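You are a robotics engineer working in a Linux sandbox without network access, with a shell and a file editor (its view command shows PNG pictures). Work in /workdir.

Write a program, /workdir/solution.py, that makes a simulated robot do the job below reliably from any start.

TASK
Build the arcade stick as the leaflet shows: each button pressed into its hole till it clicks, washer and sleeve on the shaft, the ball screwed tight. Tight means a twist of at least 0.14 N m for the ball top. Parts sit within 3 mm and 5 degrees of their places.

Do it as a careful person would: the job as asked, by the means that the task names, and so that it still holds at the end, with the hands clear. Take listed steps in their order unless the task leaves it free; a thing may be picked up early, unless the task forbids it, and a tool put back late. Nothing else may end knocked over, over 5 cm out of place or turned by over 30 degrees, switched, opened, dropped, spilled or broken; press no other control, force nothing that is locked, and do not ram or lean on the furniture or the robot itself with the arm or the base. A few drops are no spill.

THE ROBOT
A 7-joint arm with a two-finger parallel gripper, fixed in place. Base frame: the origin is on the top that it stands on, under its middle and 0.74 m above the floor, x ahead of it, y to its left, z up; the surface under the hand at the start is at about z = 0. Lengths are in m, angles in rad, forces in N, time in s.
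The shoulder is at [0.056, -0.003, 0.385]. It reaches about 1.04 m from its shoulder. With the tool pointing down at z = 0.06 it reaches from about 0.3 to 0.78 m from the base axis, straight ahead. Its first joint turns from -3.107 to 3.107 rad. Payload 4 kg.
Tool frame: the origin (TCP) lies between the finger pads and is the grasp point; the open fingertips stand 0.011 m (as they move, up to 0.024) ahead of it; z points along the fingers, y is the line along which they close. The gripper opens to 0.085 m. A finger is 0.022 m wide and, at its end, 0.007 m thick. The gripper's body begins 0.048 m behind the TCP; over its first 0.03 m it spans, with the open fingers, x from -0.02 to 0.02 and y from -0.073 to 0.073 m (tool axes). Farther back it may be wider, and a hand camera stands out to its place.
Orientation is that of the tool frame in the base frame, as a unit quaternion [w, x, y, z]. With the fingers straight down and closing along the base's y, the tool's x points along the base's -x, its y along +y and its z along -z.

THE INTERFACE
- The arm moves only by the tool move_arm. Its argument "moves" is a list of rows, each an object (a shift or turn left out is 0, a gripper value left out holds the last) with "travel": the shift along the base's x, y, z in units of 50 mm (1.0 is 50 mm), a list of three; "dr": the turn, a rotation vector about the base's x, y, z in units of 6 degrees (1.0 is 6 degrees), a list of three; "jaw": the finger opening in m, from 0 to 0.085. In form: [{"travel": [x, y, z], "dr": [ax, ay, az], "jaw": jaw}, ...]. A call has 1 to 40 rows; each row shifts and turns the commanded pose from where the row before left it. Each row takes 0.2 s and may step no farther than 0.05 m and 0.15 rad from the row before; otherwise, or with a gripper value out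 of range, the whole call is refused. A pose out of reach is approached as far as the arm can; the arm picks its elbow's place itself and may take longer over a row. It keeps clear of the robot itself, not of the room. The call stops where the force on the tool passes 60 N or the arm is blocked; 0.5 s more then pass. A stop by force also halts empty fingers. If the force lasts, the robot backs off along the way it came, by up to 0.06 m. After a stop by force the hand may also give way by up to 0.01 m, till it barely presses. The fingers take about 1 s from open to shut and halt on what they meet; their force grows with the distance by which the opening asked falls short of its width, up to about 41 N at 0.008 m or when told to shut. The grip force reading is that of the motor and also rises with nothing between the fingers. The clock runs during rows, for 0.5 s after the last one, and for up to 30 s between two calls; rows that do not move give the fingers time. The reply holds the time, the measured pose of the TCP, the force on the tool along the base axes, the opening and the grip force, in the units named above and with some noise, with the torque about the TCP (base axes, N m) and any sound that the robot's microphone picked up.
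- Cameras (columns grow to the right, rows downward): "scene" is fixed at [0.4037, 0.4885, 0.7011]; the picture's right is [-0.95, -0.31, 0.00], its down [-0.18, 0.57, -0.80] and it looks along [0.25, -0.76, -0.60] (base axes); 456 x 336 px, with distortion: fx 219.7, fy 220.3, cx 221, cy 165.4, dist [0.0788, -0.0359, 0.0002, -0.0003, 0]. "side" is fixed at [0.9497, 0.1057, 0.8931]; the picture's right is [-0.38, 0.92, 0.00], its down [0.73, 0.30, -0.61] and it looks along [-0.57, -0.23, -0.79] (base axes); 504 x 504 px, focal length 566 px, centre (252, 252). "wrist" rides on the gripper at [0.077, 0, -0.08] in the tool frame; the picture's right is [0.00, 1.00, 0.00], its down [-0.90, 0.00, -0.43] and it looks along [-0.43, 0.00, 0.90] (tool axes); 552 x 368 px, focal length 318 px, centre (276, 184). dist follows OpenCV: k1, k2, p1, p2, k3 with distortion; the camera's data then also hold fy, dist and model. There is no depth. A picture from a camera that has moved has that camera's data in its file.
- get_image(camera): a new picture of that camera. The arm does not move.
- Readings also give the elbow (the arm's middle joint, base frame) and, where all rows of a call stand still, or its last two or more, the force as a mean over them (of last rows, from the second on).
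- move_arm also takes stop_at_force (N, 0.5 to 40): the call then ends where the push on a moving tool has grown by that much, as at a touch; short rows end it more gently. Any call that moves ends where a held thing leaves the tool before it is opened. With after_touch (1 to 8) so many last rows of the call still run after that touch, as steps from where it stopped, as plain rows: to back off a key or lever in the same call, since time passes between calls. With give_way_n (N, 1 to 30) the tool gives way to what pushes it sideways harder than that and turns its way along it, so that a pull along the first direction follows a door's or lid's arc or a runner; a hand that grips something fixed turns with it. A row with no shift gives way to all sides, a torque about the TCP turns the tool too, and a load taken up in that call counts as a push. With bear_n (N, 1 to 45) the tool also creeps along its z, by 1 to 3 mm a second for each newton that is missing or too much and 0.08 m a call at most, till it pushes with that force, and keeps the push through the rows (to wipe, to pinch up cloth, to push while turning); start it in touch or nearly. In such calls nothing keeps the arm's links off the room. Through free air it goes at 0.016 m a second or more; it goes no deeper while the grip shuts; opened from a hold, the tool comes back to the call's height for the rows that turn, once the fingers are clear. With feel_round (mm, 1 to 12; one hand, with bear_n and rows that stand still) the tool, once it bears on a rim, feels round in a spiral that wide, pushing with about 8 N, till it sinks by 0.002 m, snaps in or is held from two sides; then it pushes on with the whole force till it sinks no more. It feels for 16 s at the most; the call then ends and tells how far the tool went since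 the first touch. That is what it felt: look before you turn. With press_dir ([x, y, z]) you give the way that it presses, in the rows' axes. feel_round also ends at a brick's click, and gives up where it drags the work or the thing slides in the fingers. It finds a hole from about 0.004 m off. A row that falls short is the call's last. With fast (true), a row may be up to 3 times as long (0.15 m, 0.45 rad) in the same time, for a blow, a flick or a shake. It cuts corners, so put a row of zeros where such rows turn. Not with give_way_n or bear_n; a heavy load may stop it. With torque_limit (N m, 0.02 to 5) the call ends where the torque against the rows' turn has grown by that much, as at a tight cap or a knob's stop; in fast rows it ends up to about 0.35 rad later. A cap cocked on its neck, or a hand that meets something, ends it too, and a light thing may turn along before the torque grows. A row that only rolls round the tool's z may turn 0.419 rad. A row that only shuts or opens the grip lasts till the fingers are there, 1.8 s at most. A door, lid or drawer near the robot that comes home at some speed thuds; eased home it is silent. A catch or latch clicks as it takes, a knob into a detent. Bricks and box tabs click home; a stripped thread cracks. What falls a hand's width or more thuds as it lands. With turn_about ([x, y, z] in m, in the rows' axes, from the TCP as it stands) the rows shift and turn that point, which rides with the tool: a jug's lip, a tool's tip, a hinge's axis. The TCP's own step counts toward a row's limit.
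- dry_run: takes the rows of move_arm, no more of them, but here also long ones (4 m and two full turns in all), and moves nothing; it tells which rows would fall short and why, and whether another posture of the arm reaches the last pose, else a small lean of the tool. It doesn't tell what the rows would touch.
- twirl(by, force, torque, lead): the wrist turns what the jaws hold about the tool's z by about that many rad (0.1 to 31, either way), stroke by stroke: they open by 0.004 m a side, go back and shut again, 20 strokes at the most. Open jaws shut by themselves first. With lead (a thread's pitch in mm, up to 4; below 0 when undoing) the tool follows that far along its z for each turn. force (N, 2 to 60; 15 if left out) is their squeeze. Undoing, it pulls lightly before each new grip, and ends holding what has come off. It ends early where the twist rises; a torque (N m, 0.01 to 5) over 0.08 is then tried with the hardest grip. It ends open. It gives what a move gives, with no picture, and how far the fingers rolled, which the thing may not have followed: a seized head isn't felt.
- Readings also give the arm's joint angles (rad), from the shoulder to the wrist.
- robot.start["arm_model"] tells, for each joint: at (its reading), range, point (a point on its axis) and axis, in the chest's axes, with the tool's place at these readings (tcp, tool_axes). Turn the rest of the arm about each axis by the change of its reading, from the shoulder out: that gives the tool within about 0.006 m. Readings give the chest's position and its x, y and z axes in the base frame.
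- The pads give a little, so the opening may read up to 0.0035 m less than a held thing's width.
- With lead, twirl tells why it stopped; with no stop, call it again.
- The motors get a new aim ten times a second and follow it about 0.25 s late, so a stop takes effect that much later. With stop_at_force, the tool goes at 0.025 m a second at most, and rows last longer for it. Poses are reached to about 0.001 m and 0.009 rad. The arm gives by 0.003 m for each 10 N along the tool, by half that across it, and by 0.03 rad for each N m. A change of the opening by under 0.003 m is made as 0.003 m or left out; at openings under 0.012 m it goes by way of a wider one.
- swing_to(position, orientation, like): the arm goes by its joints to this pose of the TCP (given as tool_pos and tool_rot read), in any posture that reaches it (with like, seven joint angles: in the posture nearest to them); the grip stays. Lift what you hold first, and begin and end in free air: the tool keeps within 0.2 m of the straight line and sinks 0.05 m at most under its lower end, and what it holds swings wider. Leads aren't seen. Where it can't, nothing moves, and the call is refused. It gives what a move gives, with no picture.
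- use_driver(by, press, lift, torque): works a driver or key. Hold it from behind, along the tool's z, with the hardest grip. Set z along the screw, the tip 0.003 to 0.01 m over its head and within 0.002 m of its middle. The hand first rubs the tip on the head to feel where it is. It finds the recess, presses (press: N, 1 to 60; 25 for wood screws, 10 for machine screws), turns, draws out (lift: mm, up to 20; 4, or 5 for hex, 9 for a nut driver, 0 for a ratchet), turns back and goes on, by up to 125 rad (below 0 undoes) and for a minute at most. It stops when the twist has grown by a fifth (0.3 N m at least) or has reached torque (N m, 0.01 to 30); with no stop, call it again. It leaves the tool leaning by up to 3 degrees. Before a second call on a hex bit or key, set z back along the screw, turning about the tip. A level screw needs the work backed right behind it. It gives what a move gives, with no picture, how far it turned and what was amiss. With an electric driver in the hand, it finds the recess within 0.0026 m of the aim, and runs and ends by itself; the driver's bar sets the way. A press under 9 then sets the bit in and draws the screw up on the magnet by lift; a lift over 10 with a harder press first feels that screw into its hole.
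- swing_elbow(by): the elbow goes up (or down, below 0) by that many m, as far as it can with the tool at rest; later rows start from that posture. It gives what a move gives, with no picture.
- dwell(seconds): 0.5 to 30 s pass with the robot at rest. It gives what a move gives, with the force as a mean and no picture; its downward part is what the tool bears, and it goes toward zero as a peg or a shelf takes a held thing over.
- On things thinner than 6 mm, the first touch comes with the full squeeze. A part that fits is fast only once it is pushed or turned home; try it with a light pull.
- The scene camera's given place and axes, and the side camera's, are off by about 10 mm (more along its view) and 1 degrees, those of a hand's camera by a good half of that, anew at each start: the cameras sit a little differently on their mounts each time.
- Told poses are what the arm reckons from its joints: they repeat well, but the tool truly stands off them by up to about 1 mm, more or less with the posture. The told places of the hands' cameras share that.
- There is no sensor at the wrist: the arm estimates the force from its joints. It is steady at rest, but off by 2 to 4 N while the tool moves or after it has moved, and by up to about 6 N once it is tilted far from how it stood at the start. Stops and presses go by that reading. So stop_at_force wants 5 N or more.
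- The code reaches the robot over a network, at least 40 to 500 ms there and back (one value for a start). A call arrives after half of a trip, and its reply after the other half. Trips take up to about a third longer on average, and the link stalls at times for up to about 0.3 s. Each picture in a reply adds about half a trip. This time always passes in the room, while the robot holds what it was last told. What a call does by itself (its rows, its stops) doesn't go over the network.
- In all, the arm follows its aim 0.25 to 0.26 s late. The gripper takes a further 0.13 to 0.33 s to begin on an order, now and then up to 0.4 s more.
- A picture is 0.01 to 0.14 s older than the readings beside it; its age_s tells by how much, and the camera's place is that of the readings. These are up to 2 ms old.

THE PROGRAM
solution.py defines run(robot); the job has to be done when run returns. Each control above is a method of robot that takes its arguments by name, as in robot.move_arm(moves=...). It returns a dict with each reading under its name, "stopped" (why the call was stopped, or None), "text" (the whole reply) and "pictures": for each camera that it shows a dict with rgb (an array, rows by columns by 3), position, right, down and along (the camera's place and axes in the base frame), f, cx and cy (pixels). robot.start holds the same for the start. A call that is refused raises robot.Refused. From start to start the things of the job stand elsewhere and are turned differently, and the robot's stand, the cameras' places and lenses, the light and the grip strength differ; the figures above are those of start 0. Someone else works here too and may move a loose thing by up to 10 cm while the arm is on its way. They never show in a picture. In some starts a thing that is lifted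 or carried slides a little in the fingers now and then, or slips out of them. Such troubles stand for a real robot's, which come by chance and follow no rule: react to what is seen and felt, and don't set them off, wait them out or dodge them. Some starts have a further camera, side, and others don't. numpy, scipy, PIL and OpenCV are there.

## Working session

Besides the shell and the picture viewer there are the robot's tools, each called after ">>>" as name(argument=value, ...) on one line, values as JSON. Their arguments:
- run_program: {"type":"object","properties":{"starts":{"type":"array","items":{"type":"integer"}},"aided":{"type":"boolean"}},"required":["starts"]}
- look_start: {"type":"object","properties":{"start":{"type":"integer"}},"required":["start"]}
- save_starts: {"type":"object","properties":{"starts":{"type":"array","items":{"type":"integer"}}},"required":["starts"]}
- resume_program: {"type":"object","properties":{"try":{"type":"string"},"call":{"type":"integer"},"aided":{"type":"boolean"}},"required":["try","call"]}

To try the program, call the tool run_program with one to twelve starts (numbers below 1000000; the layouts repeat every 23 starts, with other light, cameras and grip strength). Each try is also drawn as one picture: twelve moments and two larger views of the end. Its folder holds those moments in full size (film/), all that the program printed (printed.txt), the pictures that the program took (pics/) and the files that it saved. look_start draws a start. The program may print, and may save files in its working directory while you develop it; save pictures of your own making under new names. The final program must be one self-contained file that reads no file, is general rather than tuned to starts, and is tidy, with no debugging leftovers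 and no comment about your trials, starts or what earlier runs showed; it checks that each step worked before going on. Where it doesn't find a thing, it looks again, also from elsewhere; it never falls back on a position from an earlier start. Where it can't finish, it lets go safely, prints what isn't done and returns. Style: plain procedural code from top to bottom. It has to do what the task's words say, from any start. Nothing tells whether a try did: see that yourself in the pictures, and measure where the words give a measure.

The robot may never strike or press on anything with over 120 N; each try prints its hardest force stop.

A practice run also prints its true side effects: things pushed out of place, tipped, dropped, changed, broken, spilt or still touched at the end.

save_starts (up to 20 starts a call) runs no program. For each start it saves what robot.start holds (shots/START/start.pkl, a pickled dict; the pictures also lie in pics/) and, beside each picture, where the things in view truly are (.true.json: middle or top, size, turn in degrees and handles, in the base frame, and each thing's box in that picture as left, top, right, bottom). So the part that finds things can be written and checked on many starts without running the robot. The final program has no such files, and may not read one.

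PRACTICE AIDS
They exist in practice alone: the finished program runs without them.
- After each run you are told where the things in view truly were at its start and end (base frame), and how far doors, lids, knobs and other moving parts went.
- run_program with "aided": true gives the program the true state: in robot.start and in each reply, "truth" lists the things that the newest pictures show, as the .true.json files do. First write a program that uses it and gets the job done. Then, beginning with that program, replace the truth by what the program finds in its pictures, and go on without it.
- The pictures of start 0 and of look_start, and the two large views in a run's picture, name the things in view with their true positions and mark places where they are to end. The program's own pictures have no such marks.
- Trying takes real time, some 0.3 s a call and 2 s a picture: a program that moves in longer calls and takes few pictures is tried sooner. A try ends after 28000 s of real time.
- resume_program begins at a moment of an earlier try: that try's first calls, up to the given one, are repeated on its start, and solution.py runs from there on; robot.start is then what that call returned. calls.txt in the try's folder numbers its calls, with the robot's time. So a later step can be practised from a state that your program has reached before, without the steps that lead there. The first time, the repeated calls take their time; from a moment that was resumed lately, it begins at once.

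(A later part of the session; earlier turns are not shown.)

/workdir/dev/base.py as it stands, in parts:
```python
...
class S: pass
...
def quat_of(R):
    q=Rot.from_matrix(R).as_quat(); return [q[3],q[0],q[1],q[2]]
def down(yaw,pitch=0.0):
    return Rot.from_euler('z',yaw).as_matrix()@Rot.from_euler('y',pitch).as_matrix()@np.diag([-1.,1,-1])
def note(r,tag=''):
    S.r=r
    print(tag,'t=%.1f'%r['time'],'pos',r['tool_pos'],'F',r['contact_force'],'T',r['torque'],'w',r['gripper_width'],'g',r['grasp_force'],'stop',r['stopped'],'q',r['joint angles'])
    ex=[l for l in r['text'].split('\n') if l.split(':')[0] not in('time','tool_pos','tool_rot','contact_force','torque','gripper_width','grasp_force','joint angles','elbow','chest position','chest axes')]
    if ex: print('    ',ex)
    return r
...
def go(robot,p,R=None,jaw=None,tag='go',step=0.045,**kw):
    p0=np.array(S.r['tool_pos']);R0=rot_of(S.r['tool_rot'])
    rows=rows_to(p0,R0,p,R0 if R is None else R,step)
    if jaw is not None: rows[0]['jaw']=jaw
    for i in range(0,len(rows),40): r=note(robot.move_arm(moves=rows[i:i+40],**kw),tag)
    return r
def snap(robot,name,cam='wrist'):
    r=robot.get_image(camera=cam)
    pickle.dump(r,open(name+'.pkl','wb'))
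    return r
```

View /workdir/view/a.png

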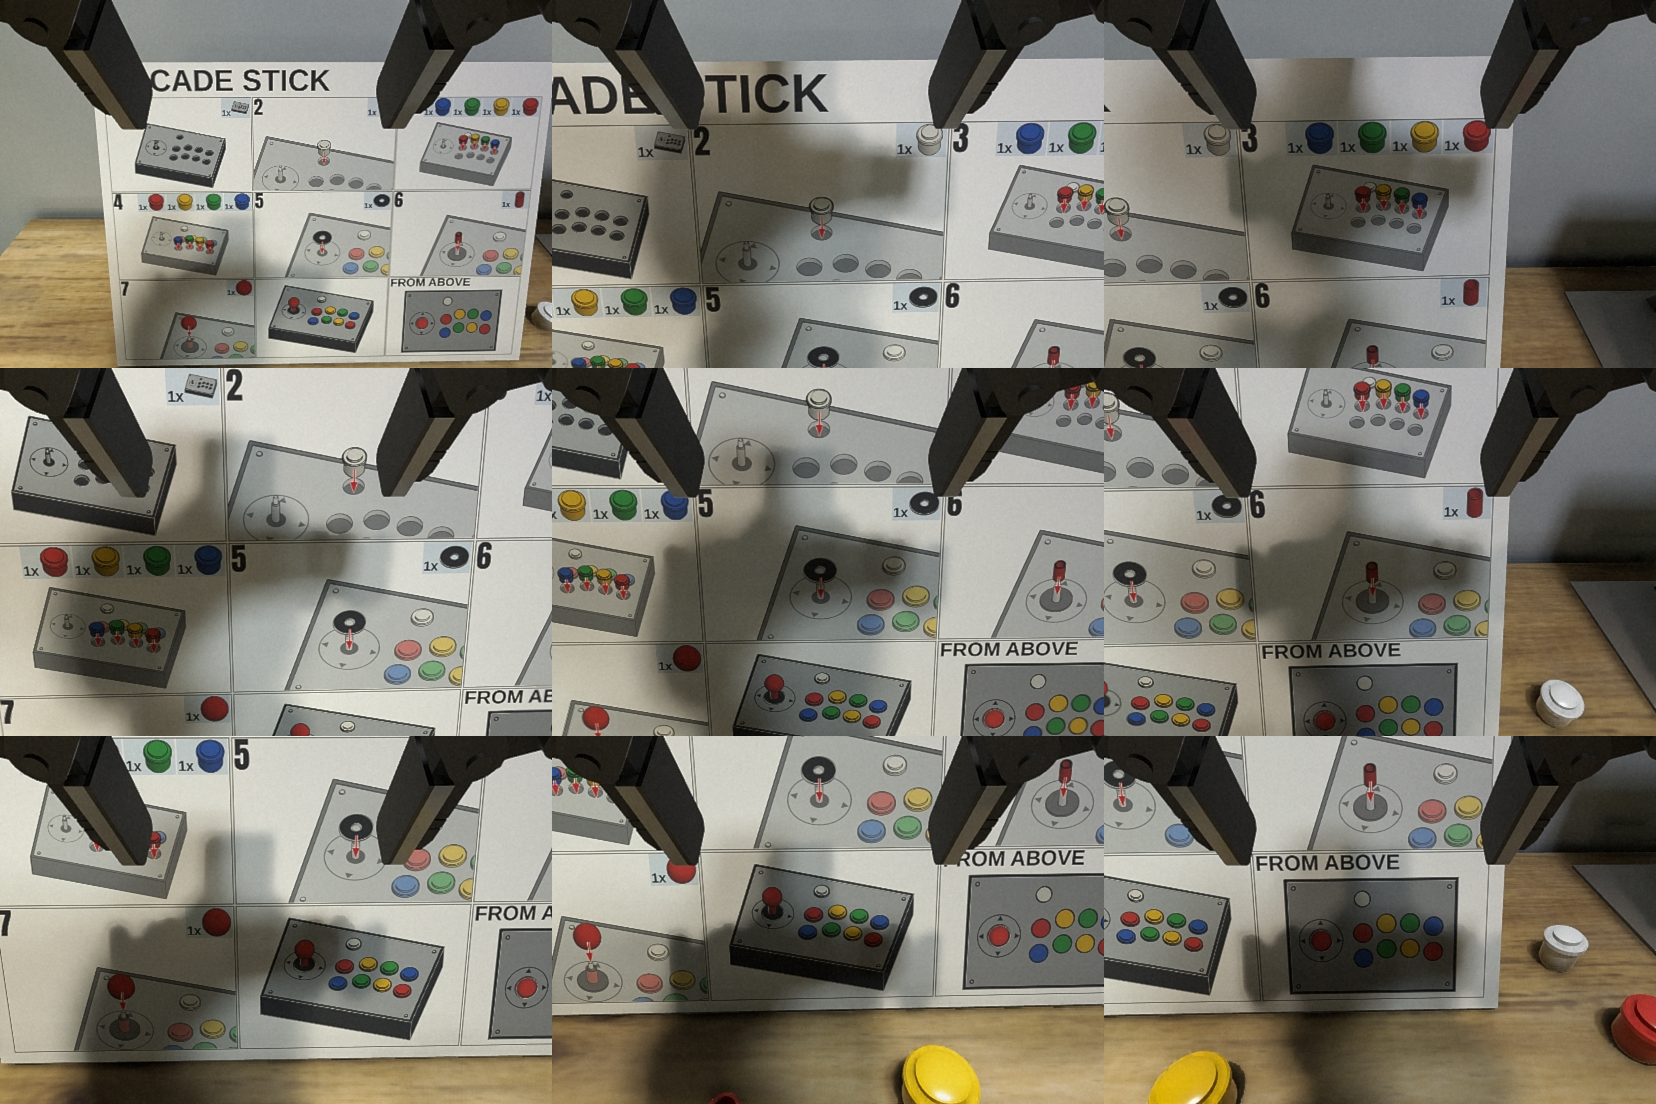

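View /workdir/view/b.png

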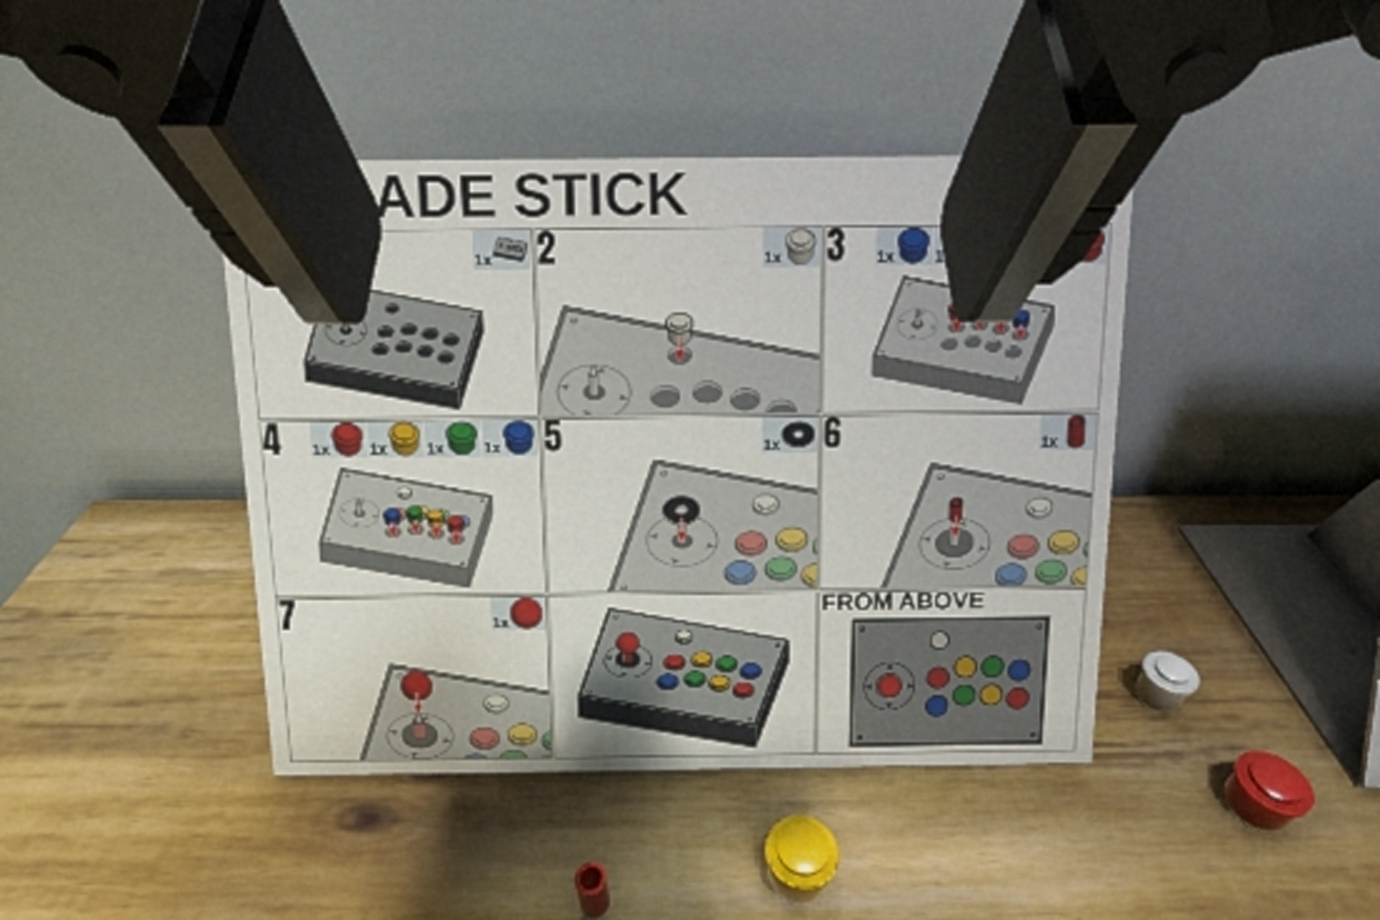

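```bash
cd /workdir && cat >> dev/base.py <<'EOF'
def fk(q):
    m=S.model; R=np.eye(3); t=np.zeros(3); pts=[]; axs=[]
    for i in range(7):
        a=np.array(m['axis'][i]); a=a/np.linalg.norm(a); p=np.array(m['point'][i])
        pts.append(R@p+t+S.chest); axs.append(R@a)
        Ri=Rot.from_rotvec(a*(q[i]-m['at'][i])).as_matrix()
        t=R@(p-Ri@p)+t; R=R@Ri
    return R@np.array(m['tcp'])+t+S.chest, R@np.array(m['tool_axes']).T, np.array(pts), np.array(axs)
def init(robot):
    S.r=robot.start
    if 'arm_model' in robot.start:
        S.model=robot.start['arm_model']; S.chest=np.array(robot.start['chest position'])
EOF
python3 - <<'EOF'
import sys; sys.path.insert(0,'/workdir/dev')
from base import *
np.set_printoptions(precision=4,suppress=True)
for s in (0,1,14):
    d=pickle.load(open(f'/workdir/shots/{s}/start.pkl','rb'))
    S.model=d['arm_model'];S.chest=np.array(d['chest position'])
    p,R,pts,axs=fk(np.zeros(7)); print(p,R,np.hstack([pts,axs]),sep='\n')
    print(fk([0.298, 1.197, 1.878, 2.004, -1.098, 1.67, -2.922])[:2])
EOF
python3 -c "
import pickle,cv2,numpy as np
im=pickle.load(open('/workdir/runs/003_start0/case.pkl','rb'))['pictures']['wrist']['rgb'][::-1,::-1,::-1]
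cv2.imwrite('/workdir/view/b.png',cv2.resize(im,None,fx=2,fy=2,interpolation=cv2.INTER_CUBIC))
"
```

```text
[0.0598 0.0013 1.4292]
[[-1.     -0.0002 -0.0001]
 [ 0.0002 -1.     -0.    ]
 [-0.0001 -0.      1.    ]]
[[ 0.06    0.      0.2563  0.      0.      1.    ]
 [ 0.06   -0.0053  0.3846  0.0001  1.      0.    ]
 [ 0.06   -0.0118  0.595  -0.     -0.     -1.    ]
 [ 0.06   -0.0053  0.8053  0.0001  1.      0.    ]
 [ 0.06    0.001   1.0138  0.0001 -0.     -1.    ]
 [ 0.06    0.0012  1.1197  0.0001  1.      0.    ]
 [ 0.0599  0.0014  1.2872  0.0001  0.     -1.    ]]
(array([ 0.3746, -0.2048,  0.2496]), array([[-0.001 ,  1.    , -0.0044],
       [ 1.    ,  0.001 , -0.0024],
       [-0.0024, -0.0044, -1.    ]]))
[0.0601 0.0014 1.4295]
[[-1.      0.0001  0.    ]
 [-0.0001 -1.     -0.0001]
 [ 0.     -0.0001  1.    ]]
[[ 0.0601  0.0001  0.2565  0.      0.      1.    ]
 [ 0.0601 -0.0053  0.3848 -0.0001  1.      0.    ]
 [ 0.0601 -0.0116  0.5952 -0.     -0.     -1.    ]
 [ 0.0601 -0.0052  0.8056 -0.0002  1.      0.    ]
 [ 0.06    0.0012  1.0141 -0.      0.0001 -1.    ]
 [ 0.0601  0.0013  1.12   -0.0002  1.      0.0001]
 [ 0.0601  0.0014  1.2874 -0.      0.0001 -1.    ]]
(array([ 0.3747, -0.2044,  0.2496]), array([[-0.0012,  1.    , -0.0043],
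       [ 1.    ,  0.0012, -0.0023],
       [-0.0023, -0.0043, -1.    ]]))
[0.0597 0.0014 1.4294]
[[-1.  0.  0.]
 [-0. -1.  0.]
 [ 0.  0.  1.]]
[[ 0.0598  0.      0.2564  0.      0.      1.    ]
 [ 0.0598 -0.0054  0.3847  0.      1.      0.    ]
 [ 0.0598 -0.0118  0.5952 -0.0001 -0.     -1.    ]
 [ 0.0597 -0.0054  0.8054 -0.0001  1.      0.    ]
 [ 0.0597  0.0011  1.0139  0.     -0.     -1.    ]
 [ 0.0597  0.0012  1.1199  0.      1.      0.0001]
 [ 0.0597  0.0014  1.2873 -0.     -0.     -1.    ]]
(array([ 0.3743, -0.2048,  0.2495]), array([[-0.001 ,  1.    , -0.0044],
       [ 1.    ,  0.001 , -0.0022],
       [-0.0022, -0.0045, -1.    ]]))
```

View /workdir/view/b.png

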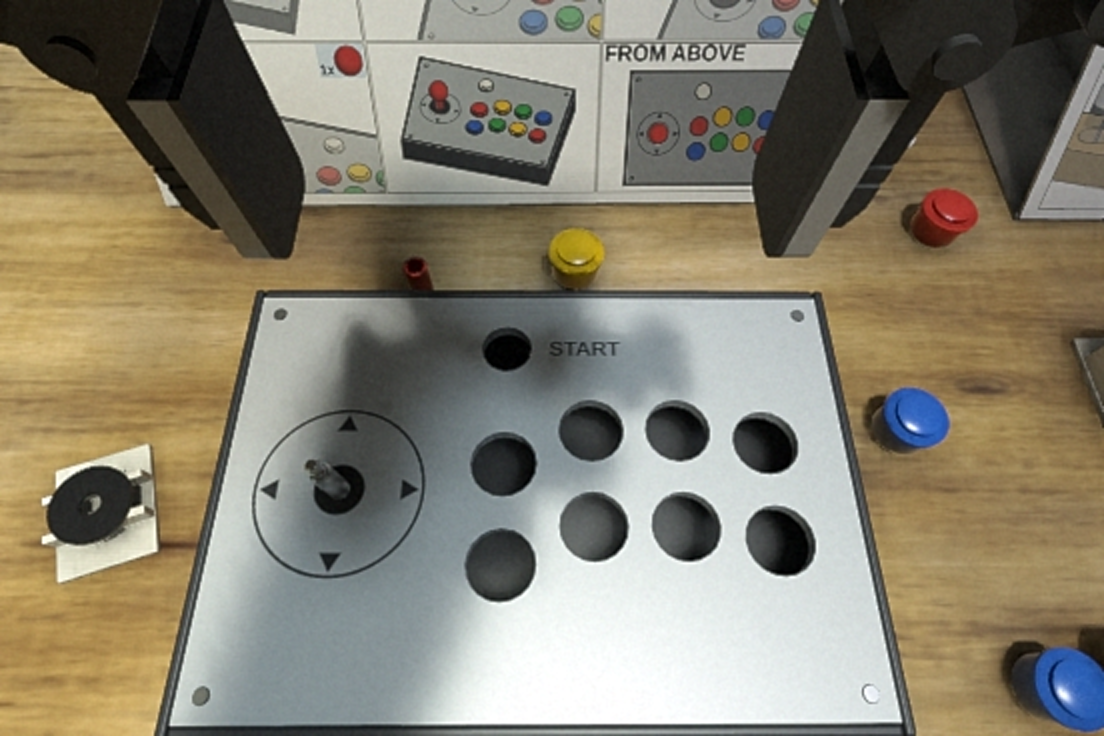

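```bash
cd /workdir && cat >> dev/base.py <<'EOF'
SH=np.array([0.06,0,0.3847]);L1,L2,L3=0.4207,0.3144,0.3095
def wrap(a): return (a+np.pi)%(2*np.pi)-np.pi
def ik(p,R):
    w=np.array(p)-L3*R[:,2]-SH; d=np.linalg.norm(w); q1=np.arctan2(w[1],w[0])
    q4=np.arccos(np.clip((d*d-L1*L1-L2*L2)/(2*L1*L2),-1,1))
    q2=np.arctan2(np.hypot(w[0],w[1]),w[2])-np.arctan2(L2*np.sin(q4),L1+L2*np.cos(q4))
    M=Rot.from_euler('ZY',[q1,q2+q4]).as_matrix().T@R@np.diag([-1.,-1,1])
    a,b,c=Rot.from_matrix(M).as_euler('ZYZ')
    return [q1,q2,0,q4,-a,b,-c]
def swing(robot,p,R,tag='swing'):
    return note(robot.swing_to(position=list(map(float,p)),orientation=quat_of(R),like=list(map(float,ik(p,R)))),tag)
CAM=np.array([0.077,0,-0.08]); AL=np.array([-0.43,0,0.903])
def viewpose(c,R,dist): return np.array(c)-R@AL*dist-R@CAM
def truth(name,k=0): return [t for t in S.r['truth'] if t['name']==name][k]
EOF
cat dev/base.py > solution.py; cat >> solution.py <<'EOF'
def run(robot):
    init(robot)
    print(type(robot.start['truth']))
    go(robot,[0.36,-0.3,0.33])
    swing(robot,[0.375,-0.205,0.25],down(np.pi-0.5))
    k=0
    for yaw,pitch,dist in [(0,0,.3),(1.2,0,.22),(2.4,0,.3),(1.8,0.45,.25),(0,0.45,0.2),(-1.2,0,.2),(-2.4,0,.3),(-1.8,-0.3,.25),(0,-0.3,0.25)]:
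        R=down(np.pi-0.5+yaw,pitch)
        go(robot,viewpose([0.375,-0.215,0.045],R,dist),R); snap(robot,'case%d'%k); k+=1
    for name,c,yaws in [('shaft',[0.465,-0.205,0.07],(np.pi,)),('washer',[0.599,-0.204,0.016],(np.radians(109),np.radians(199))),('ball',[0.658,-0.065,0.016],(np.radians(250),)),('red',[0.466,-0.046,0.014],(np.radians(270),)),('sleeve',[0.448,-0.341,0.012],(np.pi,)),('small',[0.142,-0.449,0.014],(np.radians(225),))]:
        for j,yaw in enumerate(yaws):
            R=down(yaw)
            go(robot,[c[0],c[1],0.15],R)
            go(robot,viewpose(c,R,0.17),R); snap(robot,'%s%d_a'%(name,j))
            R=down(yaw,-0.45)
            go(robot,viewpose(np.array(c)+[0,0,0.02],R,0.14),R); snap(robot,'%s%d_b'%(name,j))
            go(robot,[c[0],c[1],0.15],down(yaw))
    go(robot,[0.65,0.0,0.45],down(np.radians(110)),jaw=0.085); snap(robot,'hand0','side')
    go(robot,[0.65,0.0,0.45],down(np.radians(200))); snap(robot,'hand1','side')
    go(robot,[0.65,0.0,0.45],down(np.radians(200)),jaw=0.045); robot.dwell(seconds=1);snap(robot,'hand2','side')
EOF
```

```text
(no output)
```

>>> run_program(starts=[0], aided=true)

```text
start 0: the program ran to its end; ended at 76 s after 69 calls; force stops 0; side effects: none; picture: runs/004_start0/film.png
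truly, at the start (base frame, m): arcade stick case middle [0.375, -0.205, 0.047], turned 180.0 degrees; dust washer middle [0.599, -0.204, 0.016], turned -71.0 degrees; shaft sleeve middle [0.448, -0.341, 0.012], turned -66.0 degrees; red arcade button middle [0.466, -0.046, 0.014], turned -103.0 degrees; yellow arcade button middle [0.581, -0.05, 0.014], turned 109.0 degrees; green arcade button middle [0.346, -0.049, 0.014], turned -31.0 degrees; blue arcade button middle [0.177, -0.249, 0.014], turned 79.0 degrees; blue arcade button middle [0.139, -0.121, 0.014], turned -40.0 degrees; green arcade button middle [0.747, -0.295, 0.014], turned -176.0 degrees; yellow arcade button middle [0.354, -0.353, 0.014], turned 9.0 degrees; red arcade button middle [0.122, -0.385, 0.014], turned -145.0 degrees; small arcade button middle [0.142, -0.449, 0.014], turned 2.0 degrees; ball top middle [0.658, -0.065, 0.016], turned 111.0 degrees; arcade stick leaflet middle [0.408, -0.5, 0.133], turned -179.0 degrees; black lotion pump middle [0.033, -0.265, 0.111], slid to -0.0 (shut 0.0, open 0.006); black lotion top middle [0.033, -0.27, 0.053], turned 90.0 degrees
truly, at the end (base frame, m): arcade stick case middle [0.354, -0.185, 0.047], turned 179.0 degrees; dust washer middle [0.599, -0.204, 0.016], turned -71.0 degrees; shaft sleeve middle [0.448, -0.341, 0.012], turned -66.0 degrees; red arcade button middle [0.466, -0.046, 0.014], turned -103.0 degrees; yellow arcade button middle [0.581, -0.05, 0.014], turned 109.0 degrees; green arcade button middle [0.346, -0.049, 0.014], turned -31.0 degrees; blue arcade button middle [0.177, -0.249, 0.014], turned 79.0 degrees; blue arcade button middle [0.139, -0.121, 0.014], turned -40.0 degrees; green arcade button middle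 [0.747, -0.295, 0.014], turned -176.0 degrees; yellow arcade button middle [0.354, -0.353, 0.014], turned 9.0 degrees; red arcade button middle [0.122, -0.385, 0.014], turned -145.0 degrees; small arcade button middle [0.142, -0.449, 0.014], turned 2.0 degrees; ball top middle [0.658, -0.065, 0.016], turned 111.0 degrees
truly, parts that move: black lotion pump slides from 0 (shut) to 6 (open) mm: -0 at the start, -0 to -0 on the way, -0 at the end
.0 stop None q [-1.009, 1.641, -1.585, 1.079, -1.536, -1.997, 3.06]
     ["joints allow a turn about the tool's z of: [6.109, 0.0]"]
go t=61.7 pos [0.447, -0.3409, 0.1498] F [3.3, 0.5, -0.8] T [0.09, 0.51, 0.05] w 0.0851 g 0.0 stop None q [-1.337, 1.499, -1.67, 1.564, -1.635, -1.677, 2.911]
     ["joints allow a turn about the tool's z of: [6.283, 0.0]"]
go t=63.1 pos [0.3996, -0.358, 0.1493] F [3.3, 0.6, -1.0] T [-0.07, 0.45, 0.04] w 0.0851 g 0.0 stop None q [-1.435, 1.62, -1.831, 1.646, -1.543, -1.834, 3.061]
     ['out of reach, approached as far as the arm can: row 2 (row 2: joint 7 at its end (1 is at the shoulder); short by 0.03 m and 0.07 rad)', "joints allow a turn about the tool's z of: [6.109, 0.0]"]
go t=63.9 pos [0.3989, -0.3582, 0.1495] F [4.2, 1.3, -0.5] T [-0.2, 0.53, -0.01] w 0.0851 g 0.1 stop None q [-1.428, 1.646, -1.868, 1.648, -1.518, -1.873, 3.061]
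     ['out of reach, approached as far as the arm can: row 1 (row 1: joint 7 at its end (1 is at the shoulder); short by 0.039 m and 0.087 rad)', "joints allow a turn about the tool's z of: [6.109, 0.0]"]
go t=64.8 pos [0.397, -0.3588, 0.1483] F [3.8, 1.3, -1.0] T [-0.25, 0.47, -0.02] w 0.0851 g 0.0 stop None q [-1.433, 1.648, -1.866, 1.653, -1.517, -1.871, 3.063]
     ['out of reach, approached as far as the arm can: row 1 (row 1: joint 7 at its end (1 is at the shoulder); short by 0.038 m and 0.105 rad)', "joints allow a turn about the tool's z of: [6.109, 0.0]"]
go t=65.7 pos [0.3951, -0.3596, 0.1481] F [3.6, 1.4, -0.5] T [-0.2, 0.48, 0.05] w 0.0851 g 0.1 stop None q [-1.436, 1.646, -1.866, 1.656, -1.518, -1.871, 3.065]
     ['out of reach, approached as far as the arm can: row 1 (row 1: joint 7 at its end (1 is at the shoulder); short by 0.037 m and 0.105 rad)', "joints allow a turn about the tool's z of: [6.109, 0.0]"]
go t=69.4 pos [0.6495, 0.0002, 0.4507] F [1.8, -1.4, -1.0] T [-0.1, 0.1, -0.17] w 0.0851 g 0.0 stop None q [-0.279, 0.958, -1.389, 0.595, -2.077, -1.983, 1.553]
     ["joints allow a turn about the tool's z of: [4.712, -1.396]"]
go t=72.7 pos [0.6484, -0.0002, 0.4485] F [2.6, -0.2, -0.8] T [0.2, 0.49, 0.01] w 0.0851 g 0.1 stop None q [-0.297, 1.028, -1.655, 0.625, -1.855, -2.051, 3.061]
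     ["joints allow a turn about the tool's z of: [6.283, 0.0]"]
go t=74.2 pos [0.6493, 0.0002, 0.4495] F [1.9, -0.7, -1.4] T [0.18, 0.35, -0.02] w 0.0453 g 0.1 stop None q [-0.3, 1.025, -1.655, 0.639, -1.854, -2.042, 3.063]
     ["joints allow a turn about the tool's z of: [6.283, 0.0]"]
```

```bash
cd /workdir && grep -v "^  " runs/004_start0/printed.txt | cut -c1-175 | sed -e 's/T \[[^]]*\]//' | head -30; python3 - <<'EOF'
import pickle,glob,os
L=[]
for f in glob.glob('/workdir/runs/004_start0/*.pkl'):
    r=pickle.load(open(f,'rb')); L.append((r['time'],os.path.basename(f),[(t['centre'],t['yaw']) for t in r['truth'] if 'case' in t['name']]))
for l in sorted(L)[:14]: print(l)
EOF
```

```text
<class 'list'>
go t=1.1 pos [0.3597, -0.2996, 0.3301] F [3.0, 1.3, -1.2]  w 0.0851 g 0.2 stop None q [-0.728, 0.342, 0.079, 1.696, -0.026, 1.1, -2.328]
swing t=8.9 pos [0.3748, -0.2048, 0.2503] F [3.1, -0.2, 0.3]  w 0.0851 g 0.1 stop None q [-0.583, 0.361, -0.002, 1.977, -0.002, 0.801, 0.079]
go t=9.8 pos [0.4203, -0.2405, 0.2349] F [2.0, -0.7, 0.4]  w 0.0851 g 0.1 stop None q [-0.59, 0.496, 0.003, 1.81, -0.003, 0.838, 0.101]
go t=12.3 pos [0.3893, -0.2029, 0.1644] F [1.9, 0.7, -1.3]  w 0.0851 g 0.1 stop None q [-0.757, 0.579, -0.283, 2.03, 0.295, 0.567, 0.97]
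go t=14.8 pos [0.357, -0.1666, 0.2355] F [3.3, 0.1, -0.7]  w 0.0851 g 0.0 stop None q [-1.082, 0.433, -0.744, 2.089, 0.421, 0.764, 1.972]
go t=16.7 pos [0.3663, -0.2493, 0.1893] F [4.1, 2.0, -0.5]  w 0.0851 g 0.0 stop None q [-1.379, 0.819, -0.684, 1.74, 0.112, 0.974, 2.035]
go t=20.0 pos [0.347, -0.2047, 0.1466] F [3.5, 0.1, -0.8]  w 0.0851 g 0.1 stop None q [-1.466, 0.81, -0.922, 2.531, -0.812, -0.524, 1.417]
go t=22.9 pos [0.3732, -0.2229, 0.1455] F [2.7, 0.2, -0.9]  w 0.0851 g 0.1 stop None q [-1.201, 0.803, -0.862, 2.035, -2.22, -0.749, 1.183]
go t=25.6 pos [0.3254, -0.2277, 0.2358] F [1.8, -0.3, -0.3]  w 0.0851 g 0.1 stop None q [-1.292, 0.464, -0.778, 2.056, -2.688, -0.798, 0.487]
go t=27.3 pos [0.3272, -0.2694, 0.1753] F [1.7, 1.2, -0.8]  w 0.0851 g 0.0 stop None q [-1.66, 0.84, -0.993, 1.99, -2.553, -0.735, 1.223]
go t=30.6 pos [0.4384, -0.2488, 0.1751] F [0.6, 1.0, -0.2]  w 0.0851 g 0.1 stop None q [-1.114, 1.166, -1.192, 1.443, -2.227, -1.517, 2.496]
go t=32.2 pos [0.4644, -0.2044, 0.15] F [3.9, 0.6, -1.2]  w 0.0851 g 0.0 stop None q [-1.143, 1.141, -1.271, 1.794, -1.946, -1.215, 2.621]
go t=33.0 pos [0.461, -0.206, 0.1442] F [5.2, 0.8, -0.2]  w 0.0851 g 0.1 stop None q [-1.161, 1.154, -1.269, 1.805, -1.937, -1.197, 2.625]
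go t=34.5 pos [0.4707, -0.2046, 0.1384] F [2.3, 1.5, -0.4]  w 0.0851 g 0.3 stop None q [-0.831, 1.271, -1.112, 1.297, -2.147, -1.669, 2.843]
go t=36.0 pos [0.4651, -0.205, 0.15] F [1.8, -0.9, -1.0]  w 0.0851 g 0.1 stop None q [-1.147, 1.14, -1.267, 1.792, -1.951, -1.206, 2.634]
go t=38.3 pos [0.5988, -0.2035, 0.1494] F [2.1, 1.1, -1.7]  w 0.0851 g 0.0 stop None q [-0.819, 1.15, -1.038, 1.309, -2.147, -1.229, 1.628]
go t=39.3 pos [0.5989, -0.2007, 0.0902] F [2.3, -1.8, 1.8]  w 0.0851 g 0.0 stop None q [-0.812, 1.232, -0.99, 1.344, -2.082, -1.121, 1.59]
go t=41.0 pos [0.5995, -0.2086, 0.0855] F [1.2, 0.8, 0.5]  w 0.0851 g 0.0 stop None q [-0.824, 1.471, -1.134, 0.812, -2.365, -1.527, 2.044]
go t=42.5 pos [0.5988, -0.2048, 0.1501] F [2.1, 1.1, -0.5]  w 0.0851 g 0.0 stop None q [-0.822, 1.15, -1.038, 1.309, -2.149, -1.225, 1.634]
go t=45.9 pos [0.5993, -0.2032, 0.149] F [2.7, -1.3, 0.0]  w 0.0851 g 0.1 stop None q [-0.892, 1.408, -1.504, 1.311, -1.745, -1.548, 3.061]
go t=47.0 pos [0.5958, -0.2049, 0.0901] F [3.0, -0.6, 0.2]  w 0.0851 g 0.2 stop None q [-0.904, 1.494, -1.454, 1.344, -1.672, -1.473, 3.04]
go t=48.3 pos [0.5954, -0.2039, 0.0886] F [3.3, -0.3, 1.0]  w 0.0851 g 0.0 stop None q [-0.81, 1.646, -1.702, 1.227, -1.457, -1.78, 3.06]
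go t=49.3 pos [0.5986, -0.2039, 0.1502] F [2.2, 1.2, -3.0]  w 0.0851 g 0.0 stop None q [-0.883, 1.541, -1.728, 1.312, -1.56, -1.73, 3.037]
go t=50.1 pos [0.6004, -0.2001, 0.1505] F [1.6, -0.3, -1.2]  w 0.0851 g 0.1 stop None q [-0.869, 1.569, -1.777, 1.309, -1.52, -1.77, 3.06]
go t=50.9 pos [0.6003, -0.2003, 0.1504] F [1.6, -0.4, -1.3]  w 0.0851 g 0.1 stop None q [-0.869, 1.569, -1.775, 1.309, -1.52, -1.768, 3.06]
go t=51.8 pos [0.6003, -0.2003, 0.1505] F [1.5, -0.3, -1.2]  w 0.0851 g 0.0 stop None q [-0.869, 1.569, -1.775, 1.309, -1.52, -1.768, 3.06]
go t=52.7 pos [0.6003, -0.2003, 0.1504] F [1.5, -0.4, -1.2]  w 0.0851 g 0.0 stop None q [-0.869, 1.569, -1.775, 1.309, -1.52, -1.768, 3.06]
go t=53.4 pos [0.5991, -0.1996, 0.1506] F [1.0, -0.3, -0.7]  w 0.0851 g 0.0 stop None q [-0.867, 1.581, -1.796, 1.316, -1.504, -1.785, 3.054]
go t=54.2 pos [0.5977, -0.1992, 0.1494] F [1.7, -1.0, -0.7]  w 0.0851 g 0.0 stop None q [-0.871, 1.583, -1.794, 1.323, -1.504, -1.784, 3.06]Traceback (most recent call last):
  File "<stdin>", line 4, in <module>
KeyError: 'time'
```

```bash
cd /workdir && python3 - <<'EOF'
import pickle,glob,os,cv2,numpy as np
L=[]
D='/workdir/runs/004_start0/'
for n in ['case%d'%k for k in range(9)]+['shaft0_a','shaft0_b','washer0_a','washer1_b','ball0_a','red0_a','sleeve0_a','small0_a','hand0']:
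    r=pickle.load(open(D+n+'.pkl','rb')); print(n,[(t['centre'],t['yaw']) for t in r['truth'] if 'case' in t['name']])
print(r.keys(), r['text'])
g=lambda n,c='wrist':pickle.load(open(D+n+'.pkl','rb'))['pictures'][c]['rgb'][:,:,::-1]
ims=[cv2.resize(g(n)[::-1,::-1][104:304,176:376],None,fx=2.4,fy=2.4,interpolation=cv2.INTER_CUBIC) for n in ['shaft0_a','shaft0_b','washer0_a','washer0_b','washer1_a','washer1_b']]
cv2.imwrite('view/a.png',np.vstack([np.hstack(ims[:3]),np.hstack(ims[3:])]))
cv2.imwrite('view/b.png',np.hstack([g('hand%d'%k,'side') for k in range(3)]))
EOF
```

```text
case0 [([0.375, -0.205, 0.047], 180.0)]
case1 [([0.354, -0.185, 0.047], 179.0)]
case2 [([0.354, -0.185, 0.047], 179.0)]
case3 [([0.354, -0.185, 0.047], 179.0)]
case4 [([0.354, -0.185, 0.047], 179.0)]
case5 [([0.354, -0.185, 0.047], 179.0)]
case6 [([0.354, -0.185, 0.047], 179.0)]
case7 [([0.354, -0.185, 0.047], 179.0)]
case8 [([0.354, -0.185, 0.047], 179.0)]
shaft0_a [([0.354, -0.185, 0.047], 179.0)]
shaft0_b [([0.354, -0.185, 0.047], 179.0)]
washer0_a [([0.354, -0.185, 0.047], 179.0)]
washer1_b [([0.354, -0.185, 0.047], 179.0)]
ball0_a [([0.354, -0.185, 0.047], 179.0)]
red0_a [([0.354, -0.185, 0.047], 179.0)]
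sleeve0_a [([0.354, -0.185, 0.047], 179.0)]
small0_a [([0.354, -0.185, 0.047], 179.0)]
hand0 [([0.354, -0.185, 0.047], 179.0)]
dict_keys(['stopped', 'text', 'taken', 'truth', 'pictures']) taken
```

View /workdir/view/a.png

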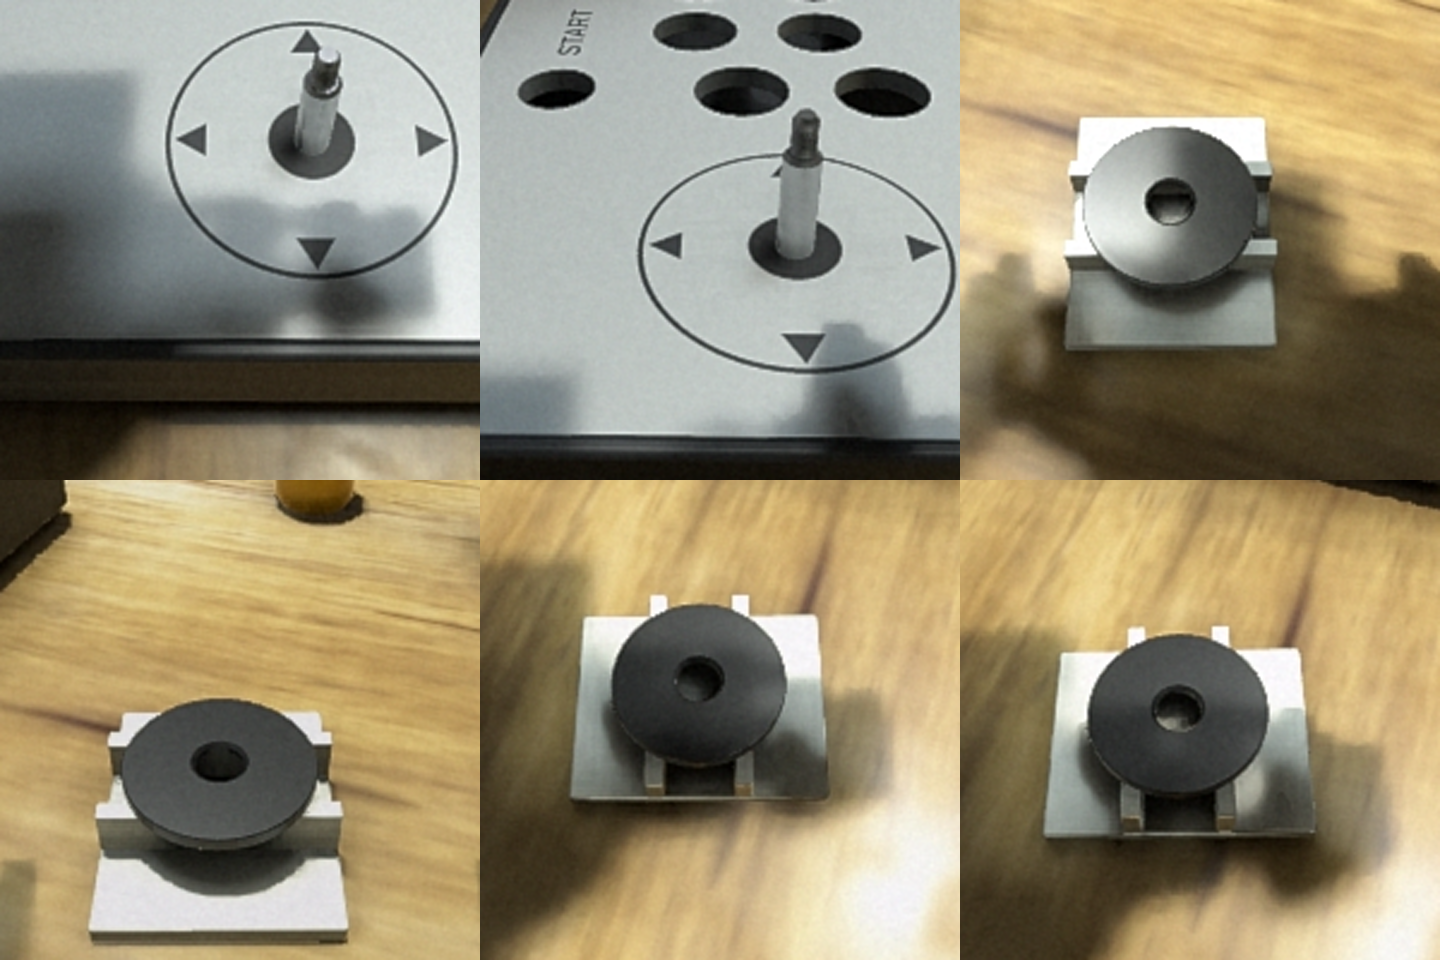

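View /workdir/view/b.png

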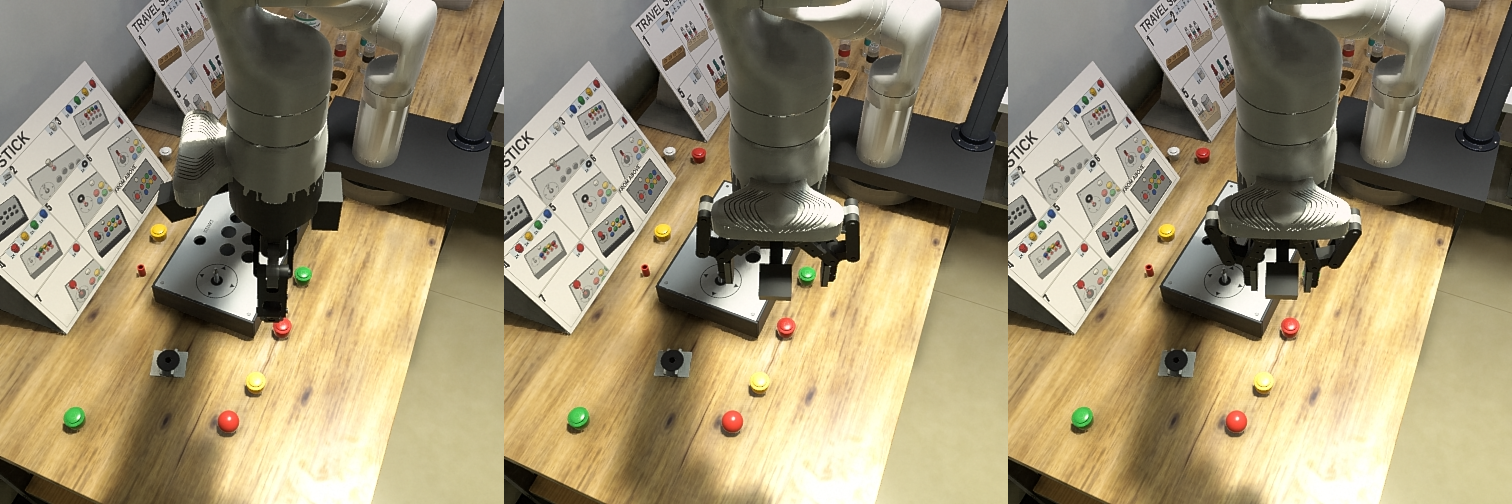

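```bash
cd /workdir && cat > dev/meas.py <<'EOF'
import pickle,cv2,numpy as np
from scipy.spatial.transform import Rotation as Rot
from scipy.optimize import least_squares
from scipy.ndimage import map_coordinates, gaussian_filter1d
np.set_printoptions(precision=4,suppress=True,linewidth=160)
def load(f,c='wrist'): return pickle.load(open(f,'rb'))['pictures'][c]
def cam(p,cal):
    R=np.array([p['right'],p['down'],p['along']]).T
    U,_,V=np.linalg.svd(R);R=U@V
    return p['position']+R@cal[:3], R@Rot.from_rotvec(cal[3:6]).as_matrix(), p['f']*(1+cal[6])
def proj(p,cal,X):
    o,R,f=cam(p,cal); Y=(X-o)@R
    u=Y[...,:2]/Y[...,2:]
    if len(cal)>7:
        u=u*(1+cal[7]*(u**2).sum(-1,keepdims=True))
        return u*f+[p['cx']-.5+cal[8],p['cy']-.5+cal[9]]
    return u*f+[p['cx']-.5,p['cy']-.5]
def back(p,cal,uv,z):
    o,R,f=cam(p,cal); uv=np.array(uv,float)
    d=np.concatenate([(uv-[p['cx']-.5,p['cy']-.5])/f,np.ones(uv.shape[:-1]+(1,))],-1)@R.T
    return o+d*((z-o[2])/d[...,2:])
def circ(c,r,a): return np.array(c)+r*np.stack([np.cos(a),np.sin(a),0*a],-1)
EOF
cat > dev/m1.py <<'EOF'
from meas import *
p=load('../runs/003_start0/case.pkl')
pts=np.array([[507,349],[503,464],[590,430],[677,430],[765,442],[500,565],[593,527],[686,527],[780,541],[338,489],[280,314],[797,316],[201,695],[870,693]])/2
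X=back(p,np.zeros(7),[551,367]-pts,0.045)
L=-(X[:,:2]-[0.375,-0.205]);print(L)
P=[load('../runs/004_start0/case%d.pkl'%k) for k in range(1,9)]
L=L[:10]; rad=np.array([.012]+[.015]*8+[.0355])
c,s=np.cos(np.radians(179)),np.sin(np.radians(179))
W=L@np.array([[c,s],[-s,c]])+[0.354,-0.185]
x=np.concatenate([np.zeros(10),[0.045],W.ravel(),rad])
a=np.linspace(0,2*np.pi,48,endpoint=False)
def un(x): return x[:10],x[10],x[11:31].reshape(-1,2),x[31:]
for it,w in enumerate([12,8,5,3,2,2,2]):
    cal,z,W,rad=un(x); obs=[]
    for p in P:
        g=cv2.GaussianBlur(p['rgb'].astype(np.float32).mean(2),(0,0),0.7)
        for k in range(10):
            if k==9 and it<2: continue
            u=proj(p,cal,circ([*W[k],z],rad[k],a)); t=proj(p,cal,circ([*W[k],z],rad[k],a+.01))-u
            n=np.stack([t[:,1],-t[:,0]],1);n/=np.linalg.norm(n,axis=1)[:,None]; n*=np.sign(((u-u.mean(0))*n).sum(1))[:,None]
            s=np.arange(-w,w+.01,.1); Q=u[:,None]+n[:,None]*s[:,None]
            v=map_coordinates(g,[Q[...,1],Q[...,0]],order=3,cval=0)
            d=gaussian_filter1d(v,4,axis=1,order=1)*10 if k<9 else gaussian_filter1d(v,5,axis=1,order=2)*100
            i=d.argmax(1); ok=(d.max(1)>6)&(i>0)&(i<len(s)-1)&(Q.min((1,2))>2)&(Q[...,0].max(1)<549)&(Q[...,1].max(1)<365)
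            if ok.sum()>10: obs.append((p,k,a[ok],(u+n*s[i][:,None])[ok],n[ok]))
    def res(x):
        cal,z,W,rad=un(x)
        return np.concatenate([((proj(p,cal,circ([*W[k],z],rad[k],aa))-q)*n).sum(1) for p,k,aa,q,n in obs]+[cal[6:]*(1e4 if it!=5 else 0)])
    r=least_squares(res,x,loss='cauchy',f_scale=max(w/6,.3),x_scale='jac',max_nfev=25);x=r.x
    print(w,len(r.fun),np.median(abs(r.fun)),x[:11])
cal,z,W,rad=un(x)
d=(W[3]+W[7]-W[2]-W[6]); th=np.arctan2(d[1],d[0]);print(np.degrees(th))
c,s=np.cos(th),np.sin(th)
print(np.c_[(W-[0.354,-0.185])@np.array([[c,-s],[s,c]]),rad]*1000)
np.save('cal0.npy',x)
# rectified mean
gx,gy=np.meshgrid(np.arange(-.16,.16,.00025),np.arange(.11,-.11,-.00025))
G=np.stack([gx*c-gy*s+.354,gx*s+gy*c-.185,gx*0+z],-1)
ims=[cv2.remap(p['rgb'],*proj(p,cal,G).astype(np.float32).transpose(2,0,1),cv2.INTER_CUBIC) for p in P]
cv2.imwrite('../view/a.png',np.median(ims,0)[:,:,::-1])
EOF
cd dev && time python3 m1.py
```

```text
[[-0.0227  0.0696]
 [-0.0226  0.0097]
 [ 0.0181  0.0266]
 [ 0.0594  0.0268]
 [ 0.1004  0.021 ]
 [-0.0223 -0.0354]
 [ 0.0183 -0.019 ]
 [ 0.0596 -0.0188]
 [ 0.1005 -0.0248]
 [-0.0971 -0.0023]
 [-0.1405  0.0892]
 [ 0.1268  0.0896]
 [-0.1393 -0.0856]
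 [ 0.1275 -0.0843]]
12 2773 0.9572050466845002 [-0.0073  0.0013 -0.0154 -0.0007  0.0092  0.016   0.     -0.      0.     -0.      0.0561]
8 3315 0.20641554056120442 [-0.0041  0.0027 -0.0041  0.0014 -0.0041  0.003  -0.      0.     -0.     -0.      0.0561]
5 3306 0.17878834432474805 [-0.0039  0.0028 -0.0035  0.0014 -0.005   0.0017 -0.      0.     -0.     -0.      0.0561]
3 3300 0.1906158185379515 [-0.0039  0.0028 -0.0034  0.0013 -0.0051  0.0017 -0.      0.     -0.     -0.      0.0561]
2 3297 0.1901492464259514 [-0.0038  0.0028 -0.0034  0.0012 -0.0053  0.0019 -0.      0.     -0.     -0.      0.0562]
2 3297 0.16415854365091223 [-0.0041  0.0027 -0.0044  0.004  -0.0072  0.0037 -0.0014  0.0005 -1.0375 -0.9664  0.0562]
2 3297 0.19999999999998944 [-0.0041  0.0027 -0.0044  0.004  -0.0072  0.0037 -0.0014  0.0005 -1.0375 -0.9664  0.0562]
179.24477933052557
[[-1.6025e+01  6.6286e+01  1.2040e+01]
 [-1.6035e+01  8.0246e+00  1.4933e+01]
 [ 2.4238e+01  2.4057e+01  1.4959e+01]
 [ 6.4438e+01  2.4059e+01  1.4957e+01]
 [ 1.0469e+02  1.8030e+01  1.4949e+01]
 [-1.6017e+01 -3.6270e+01  1.4913e+01]
 [ 2.4198e+01 -2.0191e+01  1.4928e+01]
 [ 6.4423e+01 -2.0193e+01  1.4927e+01]
 [ 1.0468e+02 -2.6239e+01  1.4910e+01]
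 [ 1.7842e+11  1.4094e+11  2.4019e+12]][ WARN:0@7.008] global loadsave.cpp:1063 imwrite_ Unsupported depth image for selected encoder is fallbacked to CV_8U.

real	0m7.159s
user	0m11.136s
sys	0m0.208s
```

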